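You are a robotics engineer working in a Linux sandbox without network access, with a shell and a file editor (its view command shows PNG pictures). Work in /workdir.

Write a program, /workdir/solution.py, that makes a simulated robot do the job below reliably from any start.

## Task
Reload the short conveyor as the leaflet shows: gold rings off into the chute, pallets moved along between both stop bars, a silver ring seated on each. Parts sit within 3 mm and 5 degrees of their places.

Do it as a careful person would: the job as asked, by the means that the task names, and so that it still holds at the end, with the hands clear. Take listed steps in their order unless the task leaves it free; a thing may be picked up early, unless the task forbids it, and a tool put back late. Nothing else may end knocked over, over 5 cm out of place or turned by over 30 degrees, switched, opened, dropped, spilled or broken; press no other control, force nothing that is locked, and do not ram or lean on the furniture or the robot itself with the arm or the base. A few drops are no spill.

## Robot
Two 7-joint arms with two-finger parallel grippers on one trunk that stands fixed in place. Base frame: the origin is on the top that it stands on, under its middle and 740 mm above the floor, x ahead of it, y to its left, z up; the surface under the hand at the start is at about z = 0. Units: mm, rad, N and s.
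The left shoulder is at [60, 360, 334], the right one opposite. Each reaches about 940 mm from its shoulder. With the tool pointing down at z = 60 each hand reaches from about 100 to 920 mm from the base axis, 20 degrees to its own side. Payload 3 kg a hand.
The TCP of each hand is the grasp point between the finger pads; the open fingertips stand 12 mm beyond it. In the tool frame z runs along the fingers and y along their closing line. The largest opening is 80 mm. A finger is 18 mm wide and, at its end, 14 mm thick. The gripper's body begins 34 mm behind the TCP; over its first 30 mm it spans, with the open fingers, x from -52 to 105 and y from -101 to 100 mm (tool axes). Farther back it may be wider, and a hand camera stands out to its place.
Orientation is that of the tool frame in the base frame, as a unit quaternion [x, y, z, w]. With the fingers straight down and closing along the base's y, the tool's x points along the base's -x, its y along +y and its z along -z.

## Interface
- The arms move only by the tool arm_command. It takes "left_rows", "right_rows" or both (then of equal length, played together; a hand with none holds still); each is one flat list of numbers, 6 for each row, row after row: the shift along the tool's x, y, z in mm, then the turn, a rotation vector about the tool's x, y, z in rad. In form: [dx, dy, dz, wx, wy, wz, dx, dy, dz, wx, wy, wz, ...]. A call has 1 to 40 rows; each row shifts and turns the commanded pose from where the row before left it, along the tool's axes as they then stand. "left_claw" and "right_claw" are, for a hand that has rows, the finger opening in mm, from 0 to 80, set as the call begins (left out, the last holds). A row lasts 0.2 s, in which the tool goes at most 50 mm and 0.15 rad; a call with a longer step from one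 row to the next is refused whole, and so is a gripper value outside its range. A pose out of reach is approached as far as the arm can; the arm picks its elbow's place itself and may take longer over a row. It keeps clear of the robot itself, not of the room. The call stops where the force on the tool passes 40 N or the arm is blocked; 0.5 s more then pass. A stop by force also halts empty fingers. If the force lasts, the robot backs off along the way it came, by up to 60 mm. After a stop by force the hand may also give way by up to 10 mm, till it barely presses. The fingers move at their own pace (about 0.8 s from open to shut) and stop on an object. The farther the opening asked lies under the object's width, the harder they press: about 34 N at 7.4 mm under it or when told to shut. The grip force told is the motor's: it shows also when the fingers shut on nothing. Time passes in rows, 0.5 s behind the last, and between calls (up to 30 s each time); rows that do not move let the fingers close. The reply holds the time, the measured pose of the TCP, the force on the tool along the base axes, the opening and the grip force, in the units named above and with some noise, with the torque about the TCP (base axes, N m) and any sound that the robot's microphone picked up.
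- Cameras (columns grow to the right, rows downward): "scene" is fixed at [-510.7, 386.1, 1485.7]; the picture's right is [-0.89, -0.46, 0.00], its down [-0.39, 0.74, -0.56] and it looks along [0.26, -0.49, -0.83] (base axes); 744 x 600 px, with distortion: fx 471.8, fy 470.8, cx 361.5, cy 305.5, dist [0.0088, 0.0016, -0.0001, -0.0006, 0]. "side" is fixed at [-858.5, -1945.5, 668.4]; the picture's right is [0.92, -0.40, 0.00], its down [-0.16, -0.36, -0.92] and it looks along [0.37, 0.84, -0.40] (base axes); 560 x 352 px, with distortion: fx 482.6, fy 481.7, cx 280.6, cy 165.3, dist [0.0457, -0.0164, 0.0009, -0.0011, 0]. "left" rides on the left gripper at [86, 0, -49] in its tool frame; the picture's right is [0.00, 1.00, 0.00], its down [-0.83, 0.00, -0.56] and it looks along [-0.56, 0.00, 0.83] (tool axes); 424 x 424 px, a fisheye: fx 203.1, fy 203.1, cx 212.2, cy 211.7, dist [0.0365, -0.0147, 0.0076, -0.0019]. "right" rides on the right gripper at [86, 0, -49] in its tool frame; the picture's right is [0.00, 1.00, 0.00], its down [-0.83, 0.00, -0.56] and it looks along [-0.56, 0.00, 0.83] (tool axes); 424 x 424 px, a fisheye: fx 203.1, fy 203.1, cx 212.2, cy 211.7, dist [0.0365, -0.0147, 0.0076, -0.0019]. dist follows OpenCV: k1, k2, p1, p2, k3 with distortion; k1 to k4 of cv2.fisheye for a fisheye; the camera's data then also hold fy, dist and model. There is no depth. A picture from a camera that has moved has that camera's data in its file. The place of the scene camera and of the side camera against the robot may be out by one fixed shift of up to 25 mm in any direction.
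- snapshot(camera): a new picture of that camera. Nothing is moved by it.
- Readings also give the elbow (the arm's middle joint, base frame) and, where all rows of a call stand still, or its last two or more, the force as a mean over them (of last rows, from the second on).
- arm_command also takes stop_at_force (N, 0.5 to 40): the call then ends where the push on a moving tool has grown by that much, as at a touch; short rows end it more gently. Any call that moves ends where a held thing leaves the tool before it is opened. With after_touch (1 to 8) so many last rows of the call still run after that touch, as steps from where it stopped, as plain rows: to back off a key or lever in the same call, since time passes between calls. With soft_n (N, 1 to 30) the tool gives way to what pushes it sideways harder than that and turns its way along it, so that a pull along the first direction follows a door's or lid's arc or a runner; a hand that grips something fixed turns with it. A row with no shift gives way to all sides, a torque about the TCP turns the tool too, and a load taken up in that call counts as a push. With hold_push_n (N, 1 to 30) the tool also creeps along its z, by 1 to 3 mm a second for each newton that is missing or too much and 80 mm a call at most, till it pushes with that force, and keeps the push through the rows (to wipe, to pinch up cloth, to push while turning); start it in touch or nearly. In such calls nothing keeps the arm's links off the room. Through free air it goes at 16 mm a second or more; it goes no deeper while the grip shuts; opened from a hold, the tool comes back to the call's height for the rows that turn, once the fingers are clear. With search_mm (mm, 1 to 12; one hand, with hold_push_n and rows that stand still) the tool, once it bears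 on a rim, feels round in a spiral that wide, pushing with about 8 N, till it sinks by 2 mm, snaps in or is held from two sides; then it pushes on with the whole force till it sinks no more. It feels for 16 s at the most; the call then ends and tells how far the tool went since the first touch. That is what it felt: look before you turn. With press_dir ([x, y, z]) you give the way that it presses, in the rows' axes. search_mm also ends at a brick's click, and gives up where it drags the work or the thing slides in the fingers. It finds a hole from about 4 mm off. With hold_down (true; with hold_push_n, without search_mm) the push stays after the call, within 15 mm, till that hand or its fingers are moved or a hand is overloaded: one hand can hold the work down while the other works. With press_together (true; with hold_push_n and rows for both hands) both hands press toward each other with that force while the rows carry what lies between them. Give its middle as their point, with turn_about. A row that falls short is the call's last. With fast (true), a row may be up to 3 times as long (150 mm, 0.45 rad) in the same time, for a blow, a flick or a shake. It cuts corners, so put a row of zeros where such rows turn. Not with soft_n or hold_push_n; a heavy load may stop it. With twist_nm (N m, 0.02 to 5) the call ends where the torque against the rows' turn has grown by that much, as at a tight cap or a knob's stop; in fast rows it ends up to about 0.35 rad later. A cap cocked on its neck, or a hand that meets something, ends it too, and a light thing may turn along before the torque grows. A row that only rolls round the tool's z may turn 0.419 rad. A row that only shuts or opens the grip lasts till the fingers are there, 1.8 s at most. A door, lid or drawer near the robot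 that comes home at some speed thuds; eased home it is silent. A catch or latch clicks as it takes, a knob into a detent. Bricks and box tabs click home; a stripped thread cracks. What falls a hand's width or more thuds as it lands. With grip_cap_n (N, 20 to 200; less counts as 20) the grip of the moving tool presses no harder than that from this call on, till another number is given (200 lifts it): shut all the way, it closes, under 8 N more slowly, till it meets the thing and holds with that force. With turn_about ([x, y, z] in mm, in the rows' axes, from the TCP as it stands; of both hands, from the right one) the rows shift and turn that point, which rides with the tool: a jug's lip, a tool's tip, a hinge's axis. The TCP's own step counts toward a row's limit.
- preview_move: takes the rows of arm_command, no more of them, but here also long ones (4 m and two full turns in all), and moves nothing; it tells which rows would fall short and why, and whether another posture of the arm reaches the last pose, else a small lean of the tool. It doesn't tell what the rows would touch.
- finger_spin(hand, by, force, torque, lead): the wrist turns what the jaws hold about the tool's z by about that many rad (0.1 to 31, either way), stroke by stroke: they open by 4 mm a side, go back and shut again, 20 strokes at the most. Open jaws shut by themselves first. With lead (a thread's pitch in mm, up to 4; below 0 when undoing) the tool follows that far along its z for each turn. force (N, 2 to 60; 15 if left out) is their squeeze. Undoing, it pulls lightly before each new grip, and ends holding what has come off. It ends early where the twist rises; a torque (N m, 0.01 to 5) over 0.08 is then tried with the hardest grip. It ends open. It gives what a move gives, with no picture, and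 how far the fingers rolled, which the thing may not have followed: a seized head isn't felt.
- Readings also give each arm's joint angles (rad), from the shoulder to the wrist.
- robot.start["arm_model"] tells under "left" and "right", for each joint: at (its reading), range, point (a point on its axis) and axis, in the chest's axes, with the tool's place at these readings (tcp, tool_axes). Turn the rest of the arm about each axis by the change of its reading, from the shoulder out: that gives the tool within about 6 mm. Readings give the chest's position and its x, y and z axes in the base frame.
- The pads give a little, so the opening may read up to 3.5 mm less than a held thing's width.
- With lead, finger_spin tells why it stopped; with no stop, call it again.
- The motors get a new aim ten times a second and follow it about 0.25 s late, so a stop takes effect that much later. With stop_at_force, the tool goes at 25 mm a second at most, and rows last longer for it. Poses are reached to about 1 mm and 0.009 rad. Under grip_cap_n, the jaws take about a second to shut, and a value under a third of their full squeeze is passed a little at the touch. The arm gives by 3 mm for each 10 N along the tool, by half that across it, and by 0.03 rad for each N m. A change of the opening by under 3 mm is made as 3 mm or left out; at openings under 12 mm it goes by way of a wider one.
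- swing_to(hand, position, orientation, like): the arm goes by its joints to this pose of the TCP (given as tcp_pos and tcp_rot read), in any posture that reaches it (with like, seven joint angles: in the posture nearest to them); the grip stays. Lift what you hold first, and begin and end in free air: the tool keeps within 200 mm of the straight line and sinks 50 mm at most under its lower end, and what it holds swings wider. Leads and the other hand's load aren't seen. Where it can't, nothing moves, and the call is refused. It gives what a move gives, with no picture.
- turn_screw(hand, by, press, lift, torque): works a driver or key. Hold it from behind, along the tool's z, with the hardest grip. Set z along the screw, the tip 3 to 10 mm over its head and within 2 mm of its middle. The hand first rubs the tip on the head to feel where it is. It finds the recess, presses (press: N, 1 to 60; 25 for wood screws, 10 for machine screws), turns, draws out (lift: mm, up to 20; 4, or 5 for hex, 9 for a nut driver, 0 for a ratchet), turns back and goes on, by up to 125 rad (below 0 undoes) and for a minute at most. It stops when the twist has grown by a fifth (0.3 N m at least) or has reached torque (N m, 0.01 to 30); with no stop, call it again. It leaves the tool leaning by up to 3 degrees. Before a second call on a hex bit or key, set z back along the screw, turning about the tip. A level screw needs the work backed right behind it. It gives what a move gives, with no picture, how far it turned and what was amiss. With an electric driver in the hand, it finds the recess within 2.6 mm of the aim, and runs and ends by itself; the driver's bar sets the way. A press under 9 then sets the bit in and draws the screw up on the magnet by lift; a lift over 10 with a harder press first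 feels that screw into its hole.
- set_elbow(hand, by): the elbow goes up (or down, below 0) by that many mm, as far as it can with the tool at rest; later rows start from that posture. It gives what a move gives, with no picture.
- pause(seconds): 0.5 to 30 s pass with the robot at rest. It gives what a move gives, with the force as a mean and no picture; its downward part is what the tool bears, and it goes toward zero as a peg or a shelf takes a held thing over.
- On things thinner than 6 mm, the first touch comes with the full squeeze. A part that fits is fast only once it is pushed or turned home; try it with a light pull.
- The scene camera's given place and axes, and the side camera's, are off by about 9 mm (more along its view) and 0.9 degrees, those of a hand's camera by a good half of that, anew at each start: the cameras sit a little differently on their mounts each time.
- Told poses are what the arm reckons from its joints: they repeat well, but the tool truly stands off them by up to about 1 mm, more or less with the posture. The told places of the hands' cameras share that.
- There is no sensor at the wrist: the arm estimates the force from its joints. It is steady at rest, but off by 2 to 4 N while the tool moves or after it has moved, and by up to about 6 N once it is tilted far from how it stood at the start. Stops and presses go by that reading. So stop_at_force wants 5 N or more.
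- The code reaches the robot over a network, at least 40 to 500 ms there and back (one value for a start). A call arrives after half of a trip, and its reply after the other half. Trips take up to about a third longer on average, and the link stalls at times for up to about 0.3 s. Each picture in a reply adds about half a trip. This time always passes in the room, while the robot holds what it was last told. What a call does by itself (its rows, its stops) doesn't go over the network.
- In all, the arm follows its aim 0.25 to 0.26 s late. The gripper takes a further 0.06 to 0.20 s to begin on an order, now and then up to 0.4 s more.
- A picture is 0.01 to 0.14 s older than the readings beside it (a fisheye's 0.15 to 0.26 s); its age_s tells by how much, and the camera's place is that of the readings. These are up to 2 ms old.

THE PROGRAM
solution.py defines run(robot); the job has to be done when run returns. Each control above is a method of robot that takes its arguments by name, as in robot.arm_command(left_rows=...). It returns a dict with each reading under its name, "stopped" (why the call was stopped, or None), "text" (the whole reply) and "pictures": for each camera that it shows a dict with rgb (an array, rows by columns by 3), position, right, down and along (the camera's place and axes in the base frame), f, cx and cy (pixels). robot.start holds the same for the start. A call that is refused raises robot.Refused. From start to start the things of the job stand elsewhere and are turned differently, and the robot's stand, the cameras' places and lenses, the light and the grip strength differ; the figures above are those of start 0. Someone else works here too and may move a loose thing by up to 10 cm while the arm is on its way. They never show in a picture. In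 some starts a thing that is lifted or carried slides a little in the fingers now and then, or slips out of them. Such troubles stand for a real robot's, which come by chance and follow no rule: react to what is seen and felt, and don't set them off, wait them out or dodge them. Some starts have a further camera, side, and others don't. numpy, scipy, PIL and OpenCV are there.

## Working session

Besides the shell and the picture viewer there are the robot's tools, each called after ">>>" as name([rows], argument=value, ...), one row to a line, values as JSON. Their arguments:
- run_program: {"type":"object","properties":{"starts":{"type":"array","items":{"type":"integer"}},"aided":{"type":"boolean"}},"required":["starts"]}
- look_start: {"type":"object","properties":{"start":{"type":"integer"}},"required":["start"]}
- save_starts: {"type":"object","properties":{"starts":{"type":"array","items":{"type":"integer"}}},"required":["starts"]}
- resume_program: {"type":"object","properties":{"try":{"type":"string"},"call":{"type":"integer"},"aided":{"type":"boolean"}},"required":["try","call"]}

Start 0 reads:
time: 0.0
left_tcp_pos: [557.5, 375.4, 278.3]
left_tcp_rot: [0.0, 1.0, 0.0, 0.0]
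left_force: [0.0, 0.0, 0.0]
left_wrist_torque: [0.0, 0.0, 0.0]
left_grip_width: 80.0
left_finger_force: 0.1
left_joint angles: [-0.007, -0.084, -0.024, 2.316, -0.002, 0.909, -0.028]
left_elbow: [115.9, 361.8, 656.0]
right_tcp_pos: [555.5, -133.5, 266.9]
right_tcp_rot: [0.0, 1.0, 0.0, 0.0]
right_force: [0.0, 0.0, 0.0]
right_wrist_torque: [0.0, 0.0, 0.0]
right_grip_width: 80.0
right_finger_force: 0.1
right_joint angles: [0.339, 0.066, 0.091, 2.166, -0.007, 0.911, 0.433]
right_elbow: [154.0, -319.0, 644.1]
chest position: [-0.2, 0.0, 334.0]
chest axes: [[1.0, 0.0, 0.0], [0.0, 1.0, 0.0], [0.0, 0.0, 1.0]]
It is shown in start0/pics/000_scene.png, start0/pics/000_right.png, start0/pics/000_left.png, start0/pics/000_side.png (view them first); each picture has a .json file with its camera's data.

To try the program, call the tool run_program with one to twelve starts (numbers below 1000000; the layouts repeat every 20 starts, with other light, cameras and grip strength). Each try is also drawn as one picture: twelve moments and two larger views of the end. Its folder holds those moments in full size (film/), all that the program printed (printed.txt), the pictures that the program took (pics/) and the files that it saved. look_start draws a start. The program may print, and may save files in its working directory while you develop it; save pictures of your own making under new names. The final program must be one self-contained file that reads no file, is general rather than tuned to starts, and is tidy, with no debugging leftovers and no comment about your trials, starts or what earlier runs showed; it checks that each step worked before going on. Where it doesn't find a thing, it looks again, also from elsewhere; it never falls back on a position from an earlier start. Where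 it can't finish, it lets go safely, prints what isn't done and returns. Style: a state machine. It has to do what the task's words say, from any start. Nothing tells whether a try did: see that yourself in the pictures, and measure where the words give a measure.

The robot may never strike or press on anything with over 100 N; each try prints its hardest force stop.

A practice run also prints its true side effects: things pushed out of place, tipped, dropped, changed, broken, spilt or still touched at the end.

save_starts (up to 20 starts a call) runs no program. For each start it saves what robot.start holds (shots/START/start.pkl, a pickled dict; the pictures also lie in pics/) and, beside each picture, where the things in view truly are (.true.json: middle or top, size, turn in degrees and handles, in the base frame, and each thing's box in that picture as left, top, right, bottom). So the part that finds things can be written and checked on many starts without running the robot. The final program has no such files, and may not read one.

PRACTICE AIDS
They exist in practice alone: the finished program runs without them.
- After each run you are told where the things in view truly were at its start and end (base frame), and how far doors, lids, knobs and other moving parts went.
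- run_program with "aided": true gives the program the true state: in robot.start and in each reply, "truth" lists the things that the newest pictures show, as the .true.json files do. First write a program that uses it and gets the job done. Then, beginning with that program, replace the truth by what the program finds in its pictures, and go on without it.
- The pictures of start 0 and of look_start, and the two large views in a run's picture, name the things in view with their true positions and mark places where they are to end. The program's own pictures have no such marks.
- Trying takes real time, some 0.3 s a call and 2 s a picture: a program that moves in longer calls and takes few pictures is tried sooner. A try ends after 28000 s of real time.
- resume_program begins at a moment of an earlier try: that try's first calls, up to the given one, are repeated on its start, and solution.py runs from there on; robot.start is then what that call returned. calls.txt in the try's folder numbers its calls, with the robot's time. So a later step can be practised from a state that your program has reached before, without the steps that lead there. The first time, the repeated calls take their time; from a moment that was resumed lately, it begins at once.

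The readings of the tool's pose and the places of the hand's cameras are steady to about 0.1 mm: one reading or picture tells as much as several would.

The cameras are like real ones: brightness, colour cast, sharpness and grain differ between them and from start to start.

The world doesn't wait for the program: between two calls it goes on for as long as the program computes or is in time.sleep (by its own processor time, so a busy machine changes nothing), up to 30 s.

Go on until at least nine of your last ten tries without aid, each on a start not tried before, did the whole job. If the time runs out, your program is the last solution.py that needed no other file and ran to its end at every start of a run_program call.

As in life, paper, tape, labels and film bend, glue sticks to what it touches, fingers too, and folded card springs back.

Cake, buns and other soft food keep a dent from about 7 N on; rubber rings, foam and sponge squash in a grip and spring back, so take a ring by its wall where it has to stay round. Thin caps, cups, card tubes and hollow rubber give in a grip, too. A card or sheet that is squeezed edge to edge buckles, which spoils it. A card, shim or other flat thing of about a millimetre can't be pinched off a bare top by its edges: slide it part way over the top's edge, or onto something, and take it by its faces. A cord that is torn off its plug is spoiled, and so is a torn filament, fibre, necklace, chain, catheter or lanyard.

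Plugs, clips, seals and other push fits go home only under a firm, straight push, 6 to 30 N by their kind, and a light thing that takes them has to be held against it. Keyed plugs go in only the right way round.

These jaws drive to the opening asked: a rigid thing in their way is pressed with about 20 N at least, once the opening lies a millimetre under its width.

```bash
cd /workdir; ls -laR . | head -60; nproc; free -g; python3 -V
```

```text
.:
total 16
drwxr-xr-x  4 agent agent 4096 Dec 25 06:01 .
drwxr-xr-x 22 root  root  4096 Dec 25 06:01 ..
drwxr-xr-x  2 agent agent 4096 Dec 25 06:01 pics
drwxr-xr-x  3 agent agent 4096 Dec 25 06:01 start0

./pics:
total 8
drwxr-xr-x 2 agent agent 4096 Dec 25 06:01 .
drwxr-xr-x 4 agent agent 4096 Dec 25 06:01 ..

./start0:
total 12
drwxr-xr-x 3 agent agent 4096 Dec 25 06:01 .
drwxr-xr-x 4 agent agent 4096 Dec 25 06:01 ..
drwxr-xr-x 2 agent agent 4096 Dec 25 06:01 pics

./start0/pics:
total 1484
drwxr-xr-x 2 agent agent   4096 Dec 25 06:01 .
drwxr-xr-x 3 agent agent   4096 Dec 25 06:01 ..
-rw-r--r-- 1 agent agent    267 Jan  1  1970 000_left.json
-rw-r--r-- 1 agent agent 255161 Jan  1  1970 000_left.png
-rw-r--r-- 1 agent agent    270 Jan  1  1970 000_right.json
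-rw-r--r-- 1 agent agent 270671 Jan  1  1970 000_right.png
-rw-r--r-- 1 agent agent    276 Jan  1  1970 000_scene.json
-rw-r--r-- 1 agent agent 636640 Jan  1  1970 000_scene.png
-rw-r--r-- 1 agent agent    275 Jan  1  1970 000_side.json
-rw-r--r-- 1 agent agent 323374 Jan  1  1970 000_side.png
2
               total        used        free      shared  buff/cache   available
Mem:               3           0           3           0           0           3
Swap:              0           0           0
Python 3.13.15
```

View /workdir/start0/pics/000_scene.png

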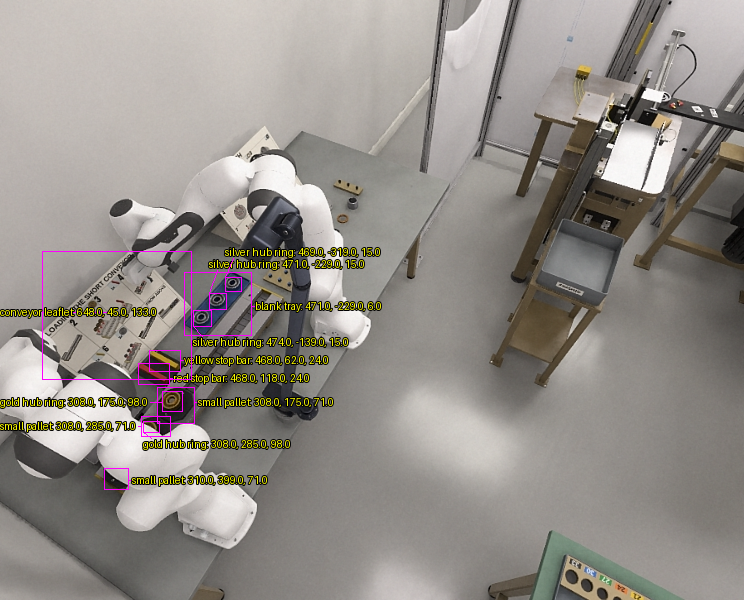

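View /workdir/start0/pics/000_right.png

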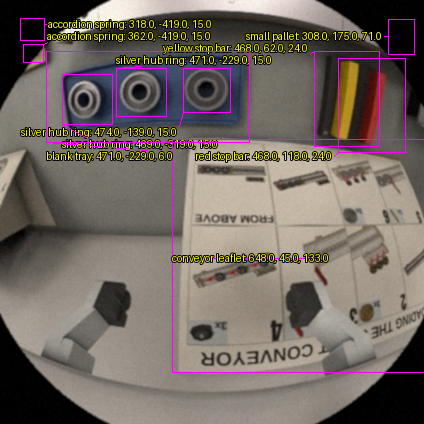

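View /workdir/start0/pics/000_left.png

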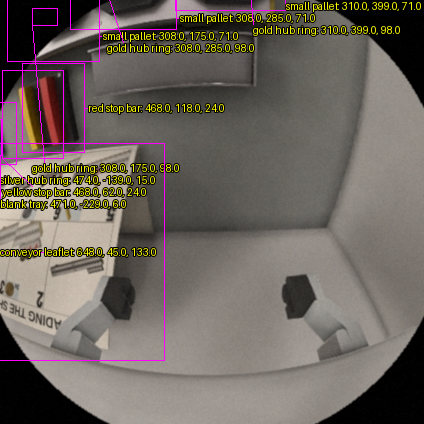

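View /workdir/start0/pics/000_side.png

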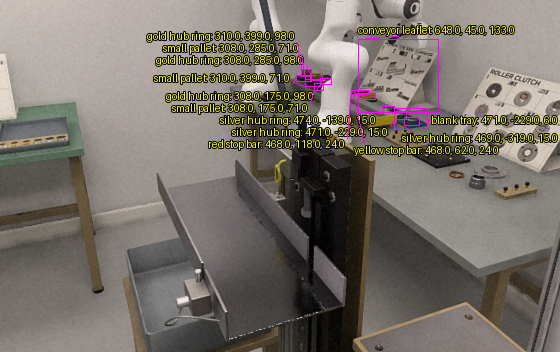

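>>> save_starts(starts=[0,1,2,3,4,5,6,7,8,9,10,11,12,13,14,15,16,17,18,19])

```text
shots/0: start.pkl, pics/000_scene.true.json, pics/000_right.true.json, pics/000_left.true.json, pics/000_side.true.json
shots/1: start.pkl, pics/000_scene.true.json, pics/000_right.true.json, pics/000_left.true.json, pics/000_side.true.json
shots/2: start.pkl, pics/000_scene.true.json, pics/000_right.true.json, pics/000_left.true.json, pics/000_side.true.json
shots/3: start.pkl, pics/000_scene.true.json, pics/000_right.true.json, pics/000_left.true.json, pics/000_side.true.json
shots/4: start.pkl, pics/000_scene.true.json, pics/000_right.true.json, pics/000_left.true.json, pics/000_side.true.json
shots/5: start.pkl, pics/000_scene.true.json, pics/000_right.true.json, pics/000_left.true.json, pics/000_side.true.json
shots/6: start.pkl, pics/000_scene.true.json, pics/000_right.true.json, pics/000_left.true.json, pics/000_side.true.json
shots/7: start.pkl, pics/000_scene.true.json, pics/000_right.true.json, pics/000_left.true.json, pics/000_side.true.json
shots/8: start.pkl, pics/000_scene.true.json, pics/000_right.true.json, pics/000_left.true.json, pics/000_side.true.json
shots/9: start.pkl, pics/000_scene.true.json, pics/000_right.true.json, pics/000_left.true.json, pics/000_side.true.json
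shots/10: start.pkl, pics/000_scene.true.json, pics/000_right.true.json, pics/000_left.true.json, pics/000_side.true.json
shots/11: start.pkl, pics/000_scene.true.json, pics/000_right.true.json, pics/000_left.true.json, pics/000_side.true.json
shots/12: start.pkl, pics/000_scene.true.json, pics/000_right.true.json, pics/000_left.true.json, pics/000_side.true.json
shots/13: start.pkl, pics/000_scene.true.json, pics/000_right.true.json, pics/000_left.true.json, pics/000_side.true.json
shots/14: start.pkl, pics/000_scene.true.json, pics/000_right.true.json, pics/000_left.true.json, pics/000_side.true.json
shots/15: start.pkl, pics/000_scene.true.json, pics/000_right.true.json, pics/000_left.true.json, pics/000_side.true.json
shots/16: start.pkl, pics/000_scene.true.json, pics/000_right.true.json, pics/000_left.true.json, pics/000_side.true.json
shots/17: start.pkl, pics/000_scene.true.json, pics/000_right.true.json, pics/000_left.true.json, pics/000_side.true.json
shots/18: start.pkl, pics/000_scene.true.json, pics/000_right.true.json, pics/000_left.true.json, pics/000_side.true.json
shots/19: start.pkl, pics/000_scene.true.json, pics/000_right.true.json, pics/000_left.true.json, pics/000_side.true.json
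```

```bash
cd /workdir; cat start0/pics/*.json; pip list 2>/dev/null
```

```text
{"position": [470.6, 375.3, 327.6], "right": [-0.0012, 1.0, -0.0008], "down": [0.8263, 0.0015, 0.5631], "along": [0.5631, 0.0, -0.8263], "f": 203.1, "cx": 212.2, "cy": 211.7, "fy": 203.1, "dist": [0.0365, -0.0147, 0.0076, -0.0019], "model": "fisheye", "age_s": 0.239}{"position": [469.2, -134.1, 315.2], "right": [-0.0011, 1.0, -0.0003], "down": [0.8266, 0.001, 0.5628], "along": [0.5628, 0.0004, -0.8266], "f": 203.1, "cx": 212.2, "cy": 211.7, "fy": 203.1, "dist": [0.0365, -0.0147, 0.0076, -0.0019], "model": "fisheye", "age_s": 0.238}{"position": [-510.7, 386.1, 1485.7], "right": [-0.8857, -0.4642, 0.0], "down": [-0.3856, 0.7358, -0.5567], "along": [0.2584, -0.4931, -0.8307], "f": 471.8, "cx": 361.5, "cy": 305.5, "fy": 470.8, "dist": [0.0088, 0.0016, -0.0001, -0.0006, 0], "model": "radial", "age_s": 0.09}{"position": [-858.5, -1945.5, 668.4], "right": [0.9171, -0.3986, 0.0], "down": [-0.1575, -0.3623, -0.9187], "along": [0.3662, 0.8425, -0.395], "f": 482.6, "cx": 280.6, "cy": 165.3, "fy": 481.7, "dist": [0.0457, -0.0164, 0.0009, -0.0011, 0], "model": "radial", "age_s": 0.07}
```

```bash
cd /workdir; ls shots/0 shots/0/pics; for c in scene right left side; do python3 -c "
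import json
d=json.load(open('shots/0/pics/000_$c.true.json'))
print(type(d))
if isinstance(d,dict):
    for k,v in d.items(): 
        if isinstance(v,list):
            print(k)
            for x in v: print('  ',x)
        else: print(k,v)
else:
    for x in d: print(x)
"; echo; done; python3 -c "
import pickle
d=pickle.load(open('shots/0/start.pkl','rb'))
for k,v in d.items():
    if k=='pictures':
        for c,p in v.items(): print(c,{a:(b if a!='rgb' else b.shape) for a,b in p.items()})
    else: print(k,v)
"; python3 -c "import cv2,scipy,numpy,PIL; print(cv2.__version__,scipy.__version__,numpy.__version__,PIL.__version__)"
```

```text
shots/0:
pics
start.pkl

shots/0/pics:
000_left.json
000_left.png
000_left.true.json
000_right.json
000_right.png
000_right.true.json
000_scene.json
000_scene.png
000_scene.true.json
000_side.json
000_side.png
000_side.true.json
<class 'dict'>
time_s 0.0
things
   {'name': 'gold hub ring', 'centre': [308.0, 175.0, 98.0], 'size': [58.0, 57.0, 22.0], 'yaw': 180.0, 'tilt': 0, 'foot_top_z': [87.0, 109.0], 'box': [162, 391, 182, 411]}
   {'name': 'small pallet', 'centre': [308.0, 175.0, 71.0], 'size': [104.0, 104.0, 57.0], 'yaw': -90.0, 'tilt': 0, 'foot_top_z': [42.0, 99.0], 'box': [157, 387, 194, 423]}
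   {'name': 'silver hub ring', 'centre': [474.0, -139.0, 15.0], 'size': [58.0, 57.0, 22.0], 'yaw': 178.0, 'tilt': 0, 'foot_top_z': [4.0, 26.0], 'box': [193, 310, 211, 326]}
   {'name': 'gold hub ring', 'centre': [308.0, 285.0, 98.0], 'size': [58.0, 57.0, 22.0], 'yaw': 180.0, 'tilt': 0, 'foot_top_z': [87.0, 109.0], 'box': [143, 421, 159, 432]}
   {'name': 'small pallet', 'centre': [308.0, 285.0, 71.0], 'size': [104.0, 104.0, 57.0], 'yaw': -90.0, 'tilt': 0, 'foot_top_z': [42.0, 99.0], 'box': [141, 416, 170, 436]}
   {'name': 'silver hub ring', 'centre': [471.0, -229.0, 15.0], 'size': [58.0, 57.0, 22.0], 'yaw': 178.0, 'tilt': 0, 'foot_top_z': [4.0, 26.0], 'box': [209, 293, 226, 309]}
   {'name': 'gold hub ring', 'centre': [310.0, 399.0, 98.0], 'size': [58.0, 57.0, 22.0], 'yaw': 180.0, 'tilt': 0, 'foot_top_z': [87.0, 109.0]}
   {'name': 'small pallet', 'centre': [310.0, 399.0, 71.0], 'size': [104.0, 104.0, 57.0], 'yaw': -90.0, 'tilt': 0, 'foot_top_z': [42.0, 99.0], 'box': [104, 468, 128, 489]}
   {'name': 'silver hub ring', 'centre': [469.0, -319.0, 15.0], 'size': [58.0, 57.0, 22.0], 'yaw': 178.0, 'tilt': 0, 'foot_top_z': [4.0, 26.0], 'box': [225, 277, 241, 291]}
   {'name': 'red stop bar', 'centre': [468.0, 118.0, 24.0], 'size': [16.0, 116.0, 36.0], 'yaw': -90.0, 'tilt': 0, 'foot_top_z': [6.0, 42.0], 'box': [138, 363, 169, 384]}
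   {'name': 'yellow stop bar', 'centre': [468.0, 62.0, 24.0], 'size': [16.0, 116.0, 36.0], 'yaw': -90.0, 'tilt': 0, 'foot_top_z': [6.0, 42.0], 'box': [149, 350, 180, 371]}
   {'name': 'conveyor leaflet', 'centre': [648.0, 45.0, 133.0], 'size': [420.0, 193.0, 265.0], 'yaw': -91.0, 'tilt': 0, 'foot_top_z': [0.0, 265.0], 'box': [42, 251, 191, 379]}
   {'name': 'blank tray', 'centre': [471.0, -229.0, 6.0], 'size': [280.0, 100.0, 11.0], 'yaw': -92.0, 'tilt': 0, 'foot_top_z': [0.0, 11.0], 'box': [184, 272, 251, 335]}
   {'name': 'accordion spring', 'centre': [362.0, -419.0, 15.0], 'size': [11.0, 9.0, 19.0], 'yaw': -90.0, 'tilt': 0, 'foot_top_z': [5.0, 24.0]}
   {'name': 'accordion spring', 'centre': [318.0, -419.0, 15.0], 'size': [11.0, 9.0, 19.0], 'yaw': -90.0, 'tilt': 0, 'foot_top_z': [5.0, 24.0]}

<class 'dict'>
time_s 0.0
things
   {'name': 'gold hub ring', 'centre': [308.0, 175.0, 98.0], 'size': [58.0, 57.0, 22.0], 'yaw': 180.0, 'tilt': 0, 'foot_top_z': [87.0, 109.0]}
   {'name': 'small pallet', 'centre': [308.0, 175.0, 71.0], 'size': [104.0, 104.0, 57.0], 'yaw': -90.0, 'tilt': 0, 'foot_top_z': [42.0, 99.0], 'box': [388, 19, 414, 54]}
   {'name': 'silver hub ring', 'centre': [474.0, -139.0, 15.0], 'size': [58.0, 57.0, 22.0], 'yaw': 178.0, 'tilt': 0, 'foot_top_z': [4.0, 26.0], 'box': [183, 68, 230, 112]}
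   {'name': 'gold hub ring', 'centre': [308.0, 285.0, 98.0], 'size': [58.0, 57.0, 22.0], 'yaw': 180.0, 'tilt': 0, 'foot_top_z': [87.0, 109.0]}
   {'name': 'small pallet', 'centre': [308.0, 285.0, 71.0], 'size': [104.0, 104.0, 57.0], 'yaw': -90.0, 'tilt': 0, 'foot_top_z': [42.0, 99.0]}
   {'name': 'silver hub ring', 'centre': [471.0, -229.0, 15.0], 'size': [58.0, 57.0, 22.0], 'yaw': 178.0, 'tilt': 0, 'foot_top_z': [4.0, 26.0], 'box': [116, 68, 166, 116]}
   {'name': 'gold hub ring', 'centre': [310.0, 399.0, 98.0], 'size': [58.0, 57.0, 22.0], 'yaw': 180.0, 'tilt': 0, 'foot_top_z': [87.0, 109.0]}
   {'name': 'small pallet', 'centre': [310.0, 399.0, 71.0], 'size': [104.0, 104.0, 57.0], 'yaw': -90.0, 'tilt': 0, 'foot_top_z': [42.0, 99.0]}
   {'name': 'silver hub ring', 'centre': [469.0, -319.0, 15.0], 'size': [58.0, 57.0, 22.0], 'yaw': 178.0, 'tilt': 0, 'foot_top_z': [4.0, 26.0], 'box': [62, 74, 112, 124]}
   {'name': 'red stop bar', 'centre': [468.0, 118.0, 24.0], 'size': [16.0, 116.0, 36.0], 'yaw': -90.0, 'tilt': 0, 'foot_top_z': [6.0, 42.0], 'box': [338, 58, 405, 152]}
   {'name': 'yellow stop bar', 'centre': [468.0, 62.0, 24.0], 'size': [16.0, 116.0, 36.0], 'yaw': -90.0, 'tilt': 0, 'foot_top_z': [6.0, 42.0], 'box': [314, 51, 379, 146]}
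   {'name': 'conveyor leaflet', 'centre': [648.0, 45.0, 133.0], 'size': [420.0, 193.0, 265.0], 'yaw': -91.0, 'tilt': 0, 'foot_top_z': [0.0, 265.0], 'box': [172, 139, 448, 372]}
   {'name': 'blank tray', 'centre': [471.0, -229.0, 6.0], 'size': [280.0, 100.0, 11.0], 'yaw': -92.0, 'tilt': 0, 'foot_top_z': [0.0, 11.0], 'box': [46, 51, 249, 142]}
   {'name': 'accordion spring', 'centre': [362.0, -419.0, 15.0], 'size': [11.0, 9.0, 19.0], 'yaw': -90.0, 'tilt': 0, 'foot_top_z': [5.0, 24.0], 'box': [23, 44, 43, 62]}
   {'name': 'accordion spring', 'centre': [318.0, -419.0, 15.0], 'size': [11.0, 9.0, 19.0], 'yaw': -90.0, 'tilt': 0, 'foot_top_z': [5.0, 24.0], 'box': [20, 18, 44, 40]}

<class 'dict'>
time_s 0.0
things
   {'name': 'gold hub ring', 'centre': [308.0, 175.0, 98.0], 'size': [58.0, 57.0, 22.0], 'yaw': 180.0, 'tilt': 0, 'foot_top_z': [87.0, 109.0], 'box': [32, 8, 57, 25]}
   {'name': 'small pallet', 'centre': [308.0, 175.0, 71.0], 'size': [104.0, 104.0, 57.0], 'yaw': -90.0, 'tilt': 0, 'foot_top_z': [42.0, 99.0], 'box': [7, -9, 99, 61]}
   {'name': 'silver hub ring', 'centre': [474.0, -139.0, 15.0], 'size': [58.0, 57.0, 22.0], 'yaw': 178.0, 'tilt': 0, 'foot_top_z': [4.0, 26.0], 'box': [-22, 119, 1, 155]}
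   {'name': 'gold hub ring', 'centre': [308.0, 285.0, 98.0], 'size': [58.0, 57.0, 22.0], 'yaw': 180.0, 'tilt': 0, 'foot_top_z': [87.0, 109.0], 'box': [107, -19, 139, -7]}
   {'name': 'small pallet', 'centre': [308.0, 285.0, 71.0], 'size': [104.0, 104.0, 57.0], 'yaw': -90.0, 'tilt': 0, 'foot_top_z': [42.0, 99.0], 'box': [70, -25, 176, 29]}
   {'name': 'silver hub ring', 'centre': [471.0, -229.0, 15.0], 'size': [58.0, 57.0, 22.0], 'yaw': 178.0, 'tilt': 0, 'foot_top_z': [4.0, 26.0]}
   {'name': 'gold hub ring', 'centre': [310.0, 399.0, 98.0], 'size': [58.0, 57.0, 22.0], 'yaw': 180.0, 'tilt': 0, 'foot_top_z': [87.0, 109.0], 'box': [210, -26, 249, -19]}
   {'name': 'small pallet', 'centre': [310.0, 399.0, 71.0], 'size': [104.0, 104.0, 57.0], 'yaw': -90.0, 'tilt': 0, 'foot_top_z': [42.0, 99.0], 'box': [175, -25, 285, 10]}
   {'name': 'silver hub ring', 'centre': [469.0, -319.0, 15.0], 'size': [58.0, 57.0, 22.0], 'yaw': 178.0, 'tilt': 0, 'foot_top_z': [4.0, 26.0]}
   {'name': 'red stop bar', 'centre': [468.0, 118.0, 24.0], 'size': [16.0, 116.0, 36.0], 'yaw': -90.0, 'tilt': 0, 'foot_top_z': [6.0, 42.0], 'box': [22, 63, 84, 152]}
   {'name': 'yellow stop bar', 'centre': [468.0, 62.0, 24.0], 'size': [16.0, 116.0, 36.0], 'yaw': -90.0, 'tilt': 0, 'foot_top_z': [6.0, 42.0], 'box': [2, 70, 63, 158]}
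   {'name': 'conveyor leaflet', 'centre': [648.0, 45.0, 133.0], 'size': [420.0, 193.0, 265.0], 'yaw': -91.0, 'tilt': 0, 'foot_top_z': [0.0, 265.0], 'box': [-24, 143, 164, 360]}
   {'name': 'blank tray', 'centre': [471.0, -229.0, 6.0], 'size': [280.0, 100.0, 11.0], 'yaw': -92.0, 'tilt': 0, 'foot_top_z': [0.0, 11.0], 'box': [-23, 102, 16, 164]}
   {'name': 'accordion spring', 'centre': [362.0, -419.0, 15.0], 'size': [11.0, 9.0, 19.0], 'yaw': -90.0, 'tilt': 0, 'foot_top_z': [5.0, 24.0]}
   {'name': 'accordion spring', 'centre': [318.0, -419.0, 15.0], 'size': [11.0, 9.0, 19.0], 'yaw': -90.0, 'tilt': 0, 'foot_top_z': [5.0, 24.0]}

<class 'dict'>
time_s 0.0
things
   {'name': 'gold hub ring', 'centre': [308.0, 175.0, 98.0], 'size': [58.0, 57.0, 22.0], 'yaw': 180.0, 'tilt': 0, 'foot_top_z': [87.0, 109.0], 'box': [320, 78, 331, 84]}
   {'name': 'small pallet', 'centre': [308.0, 175.0, 71.0], 'size': [104.0, 104.0, 57.0], 'yaw': -90.0, 'tilt': 0, 'foot_top_z': [42.0, 99.0], 'box': [314, 83, 323, 90]}
   {'name': 'silver hub ring', 'centre': [474.0, -139.0, 15.0], 'size': [58.0, 57.0, 22.0], 'yaw': 178.0, 'tilt': 0, 'foot_top_z': [4.0, 26.0], 'box': [382, 106, 394, 112]}
   {'name': 'gold hub ring', 'centre': [308.0, 285.0, 98.0], 'size': [58.0, 57.0, 22.0], 'yaw': 180.0, 'tilt': 0, 'foot_top_z': [87.0, 109.0], 'box': [310, 73, 322, 80]}
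   {'name': 'small pallet', 'centre': [308.0, 285.0, 71.0], 'size': [104.0, 104.0, 57.0], 'yaw': -90.0, 'tilt': 0, 'foot_top_z': [42.0, 99.0], 'box': [305, 79, 320, 86]}
   {'name': 'silver hub ring', 'centre': [471.0, -229.0, 15.0], 'size': [58.0, 57.0, 22.0], 'yaw': 178.0, 'tilt': 0, 'foot_top_z': [4.0, 26.0], 'box': [394, 111, 406, 119]}
   {'name': 'gold hub ring', 'centre': [310.0, 399.0, 98.0], 'size': [58.0, 57.0, 22.0], 'yaw': 180.0, 'tilt': 0, 'foot_top_z': [87.0, 109.0], 'box': [301, 69, 311, 76]}
   {'name': 'small pallet', 'centre': [310.0, 399.0, 71.0], 'size': [104.0, 104.0, 57.0], 'yaw': -90.0, 'tilt': 0, 'foot_top_z': [42.0, 99.0], 'box': [296, 75, 311, 81]}
   {'name': 'silver hub ring', 'centre': [469.0, -319.0, 15.0], 'size': [58.0, 57.0, 22.0], 'yaw': 178.0, 'tilt': 0, 'foot_top_z': [4.0, 26.0], 'box': [404, 117, 419, 125]}
   {'name': 'red stop bar', 'centre': [468.0, 118.0, 24.0], 'size': [16.0, 116.0, 36.0], 'yaw': -90.0, 'tilt': 0, 'foot_top_z': [6.0, 42.0], 'box': [351, 90, 369, 94]}
   {'name': 'yellow stop bar', 'centre': [468.0, 62.0, 24.0], 'size': [16.0, 116.0, 36.0], 'yaw': -90.0, 'tilt': 0, 'foot_top_z': [6.0, 42.0], 'box': [354, 93, 375, 99]}
   {'name': 'conveyor leaflet', 'centre': [648.0, 45.0, 133.0], 'size': [420.0, 193.0, 265.0], 'yaw': -91.0, 'tilt': 0, 'foot_top_z': [0.0, 265.0], 'box': [358, 39, 438, 112]}
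   {'name': 'blank tray', 'centre': [471.0, -229.0, 6.0], 'size': [280.0, 100.0, 11.0], 'yaw': -92.0, 'tilt': 0, 'foot_top_z': [0.0, 11.0], 'box': [394, 108, 427, 129]}
   {'name': 'accordion spring', 'centre': [362.0, -419.0, 15.0], 'size': [11.0, 9.0, 19.0], 'yaw': -90.0, 'tilt': 0, 'foot_top_z': [5.0, 24.0]}
   {'name': 'accordion spring', 'centre': [318.0, -419.0, 15.0], 'size': [11.0, 9.0, 19.0], 'yaw': -90.0, 'tilt': 0, 'foot_top_z': [5.0, 24.0]}

stopped None
text time: 0.0
left_tcp_pos: [557.5, 375.4, 278.3]
left_tcp_rot: [0.0, 1.0, 0.0, 0.0]
left_force: [0.0, 0.0, 0.0]
left_wrist_torque: [0.0, 0.0, 0.0]
left_grip_width: 80.0
left_finger_force: 0.1
left_joint angles: [-0.007, -0.084, -0.024, 2.316, -0.002, 0.909, -0.028]
left_elbow: [115.9, 361.8, 656.0]
right_tcp_pos: [555.5, -133.5, 266.9]
right_tcp_rot: [0.0, 1.0, 0.0, 0.0]
right_force: [0.0, 0.0, 0.0]
right_wrist_torque: [0.0, 0.0, 0.0]
right_grip_width: 80.0
right_finger_force: 0.1
right_joint angles: [0.339, 0.066, 0.091, 2.166, -0.007, 0.911, 0.433]
right_elbow: [154.0, -319.0, 644.1]
chest position: [-0.2, 0.0, 334.0]
chest axes: [[1.0, 0.0, 0.0], [0.0, 1.0, 0.0], [0.0, 0.0, 1.0]]
time 0.0
left_tcp_pos [557.5, 375.4, 278.3]
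left_tcp_rot [0.0, 1.0, 0.0, 0.0]
left_force [0.0, 0.0, 0.0]
left_wrist_torque [0.0, 0.0, 0.0]
left_grip_width 80.0
left_finger_force 0.1
left_joint angles [-0.007, -0.084, -0.024, 2.316, -0.002, 0.909, -0.028]
left_elbow [115.9, 361.8, 656.0]
right_tcp_pos [555.5, -133.5, 266.9]
right_tcp_rot [0.0, 1.0, 0.0, 0.0]
right_force [0.0, 0.0, 0.0]
right_wrist_torque [0.0, 0.0, 0.0]
right_grip_width 80.0
right_finger_force 0.1
right_joint angles [0.339, 0.066, 0.091, 2.166, -0.007, 0.911, 0.433]
right_elbow [154.0, -319.0, 644.1]
chest position [-0.2, 0.0, 334.0]
chest axes [[1.0, 0.0, 0.0], [0.0, 1.0, 0.0], [0.0, 0.0, 1.0]]
scene {'position': array([-510.7,  386.1, 1485.7]), 'right': array([-0.8857, -0.4642,  0.    ]), 'down': array([-0.3856,  0.7358, -0.5567]), 'along': array([ 0.2584, -0.4931, -0.8307]), 'f': 471.8, 'cx': 361.5, 'cy': 305.5, 'fy': 470.8, 'dist': array([ 0.0088,  0.0016, -0.0001, -0.0006,  0.    ]), 'model': 'radial', 'age_s': 0.09, 'rgb': (600, 744, 3)}
right {'position': array([ 469.2, -134.1,  315.2]), 'right': array([-1.1e-03,  1.0e+00, -3.0e-04]), 'down': array([0.8266, 0.001 , 0.5628]), 'along': array([ 5.628e-01,  4.000e-04, -8.266e-01]), 'f': 203.1, 'cx': 212.2, 'cy': 211.7, 'fy': 203.1, 'dist': array([ 0.0365, -0.0147,  0.0076, -0.0019]), 'model': 'fisheye', 'age_s': 0.238, 'rgb': (424, 424, 3)}
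left {'position': array([470.6, 375.3, 327.6]), 'right': array([-1.2e-03,  1.0e+00, -8.0e-04]), 'down': array([0.8263, 0.0015, 0.5631]), 'along': array([ 0.5631,  0.    , -0.8263]), 'f': 203.1, 'cx': 212.2, 'cy': 211.7, 'fy': 203.1, 'dist': array([ 0.0365, -0.0147,  0.0076, -0.0019]), 'model': 'fisheye', 'age_s': 0.239, 'rgb': (424, 424, 3)}
side {'position': array([ -858.5, -1945.5,   668.4]), 'right': array([ 0.9171, -0.3986,  0.    ]), 'down': array([-0.1575, -0.3623, -0.9187]), 'along': array([ 0.3662,  0.8425, -0.395 ]), 'f': 482.6, 'cx': 280.6, 'cy': 165.3, 'fy': 481.7, 'dist': array([ 0.0457, -0.0164,  0.0009, -0.0011,  0.    ]), 'model': 'radial', 'age_s': 0.07, 'rgb': (352, 560, 3)}
arm_model {'left': {'at': [-0.00628, -0.0843, -0.02409, 2.3157, -0.00209, 0.91001, -0.02862], 'range': [[-2.86234, 2.86234], [-1.72788, 1.72788], [-2.86234, 2.86234], [0.10472, 3.03687], [-2.86234, 2.86234], [-0.57596, 3.12414], [-3.64774, 2.07694]], 'point': [[60.0, 360.0, 0.0], [60.0, 360.0, 0.0], [33.4, 359.8, 314.9], [115.6, 362.3, 321.9], [469.2, 372.7, 151.4], [469.2, 372.7, 151.4], [557.2, 375.2, 44.4]], 'axis': [[0.0, 0.0, -1.0], [-0.0063, 1.0, 0.0], [0.0842, 0.0005, -0.9964], [-0.0303, 0.9995, -0.002], [-0.7893, -0.0227, 0.6136], [-0.029, 0.9996, -0.0003], [-0.0001, 0.0003, 1.0]], 'slides': [False, False, False, False, False, False, False], 'tcp': [557.2, 375.2, -55.6], 'tool_axes': [[-1.0, -0.0004, -0.0001], [-0.0004, 1.0, -0.0003], [0.0001, -0.0003, -1.0]]}, 'right': {'at': [0.33824, 0.0658, 0.09146, 2.16543, -0.00768, 0.91071, 0.43371], 'range': [[-2.86234, 2.86234], [-1.72788, 1.72788], [-2.86234, 2.86234], [0.10472, 3.03687], [-2.86234, 2.86234], [-0.57596, 3.12414], [-3.64774, 2.07694]], 'point': [[60.0, -360.0, 0.0], [60.0, -360.0, 0.0], [79.6, -353.1, 315.4], [154.4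, -318.8, 309.9], [475.8, -170.5, 139.6], [475.8, -170.5, 139.6], [555.6, -133.5, 32.6]], 'axis': [[0.0, 0.0, 1.0], [-0.3319, 0.9433, 0.0], [0.062, 0.0218, 0.9978], [-0.4164, 0.9092, 0.006], [0.7166, 0.3322, -0.6132], [-0.4206, 0.9072, -0.0001], [0.0, 0.0, -1.0]], 'slides': [False, False, False, False, False, False, False], 'tcp': [555.6, -133.5, -67.4], 'tool_axes': [[-1.0, -0.0005, 0.0], [-0.0005, 1.0, 0.0], [0.0, 0.0, -1.0]]}}
4.12.0 1.16.1 2.3.5 12.3.0
```

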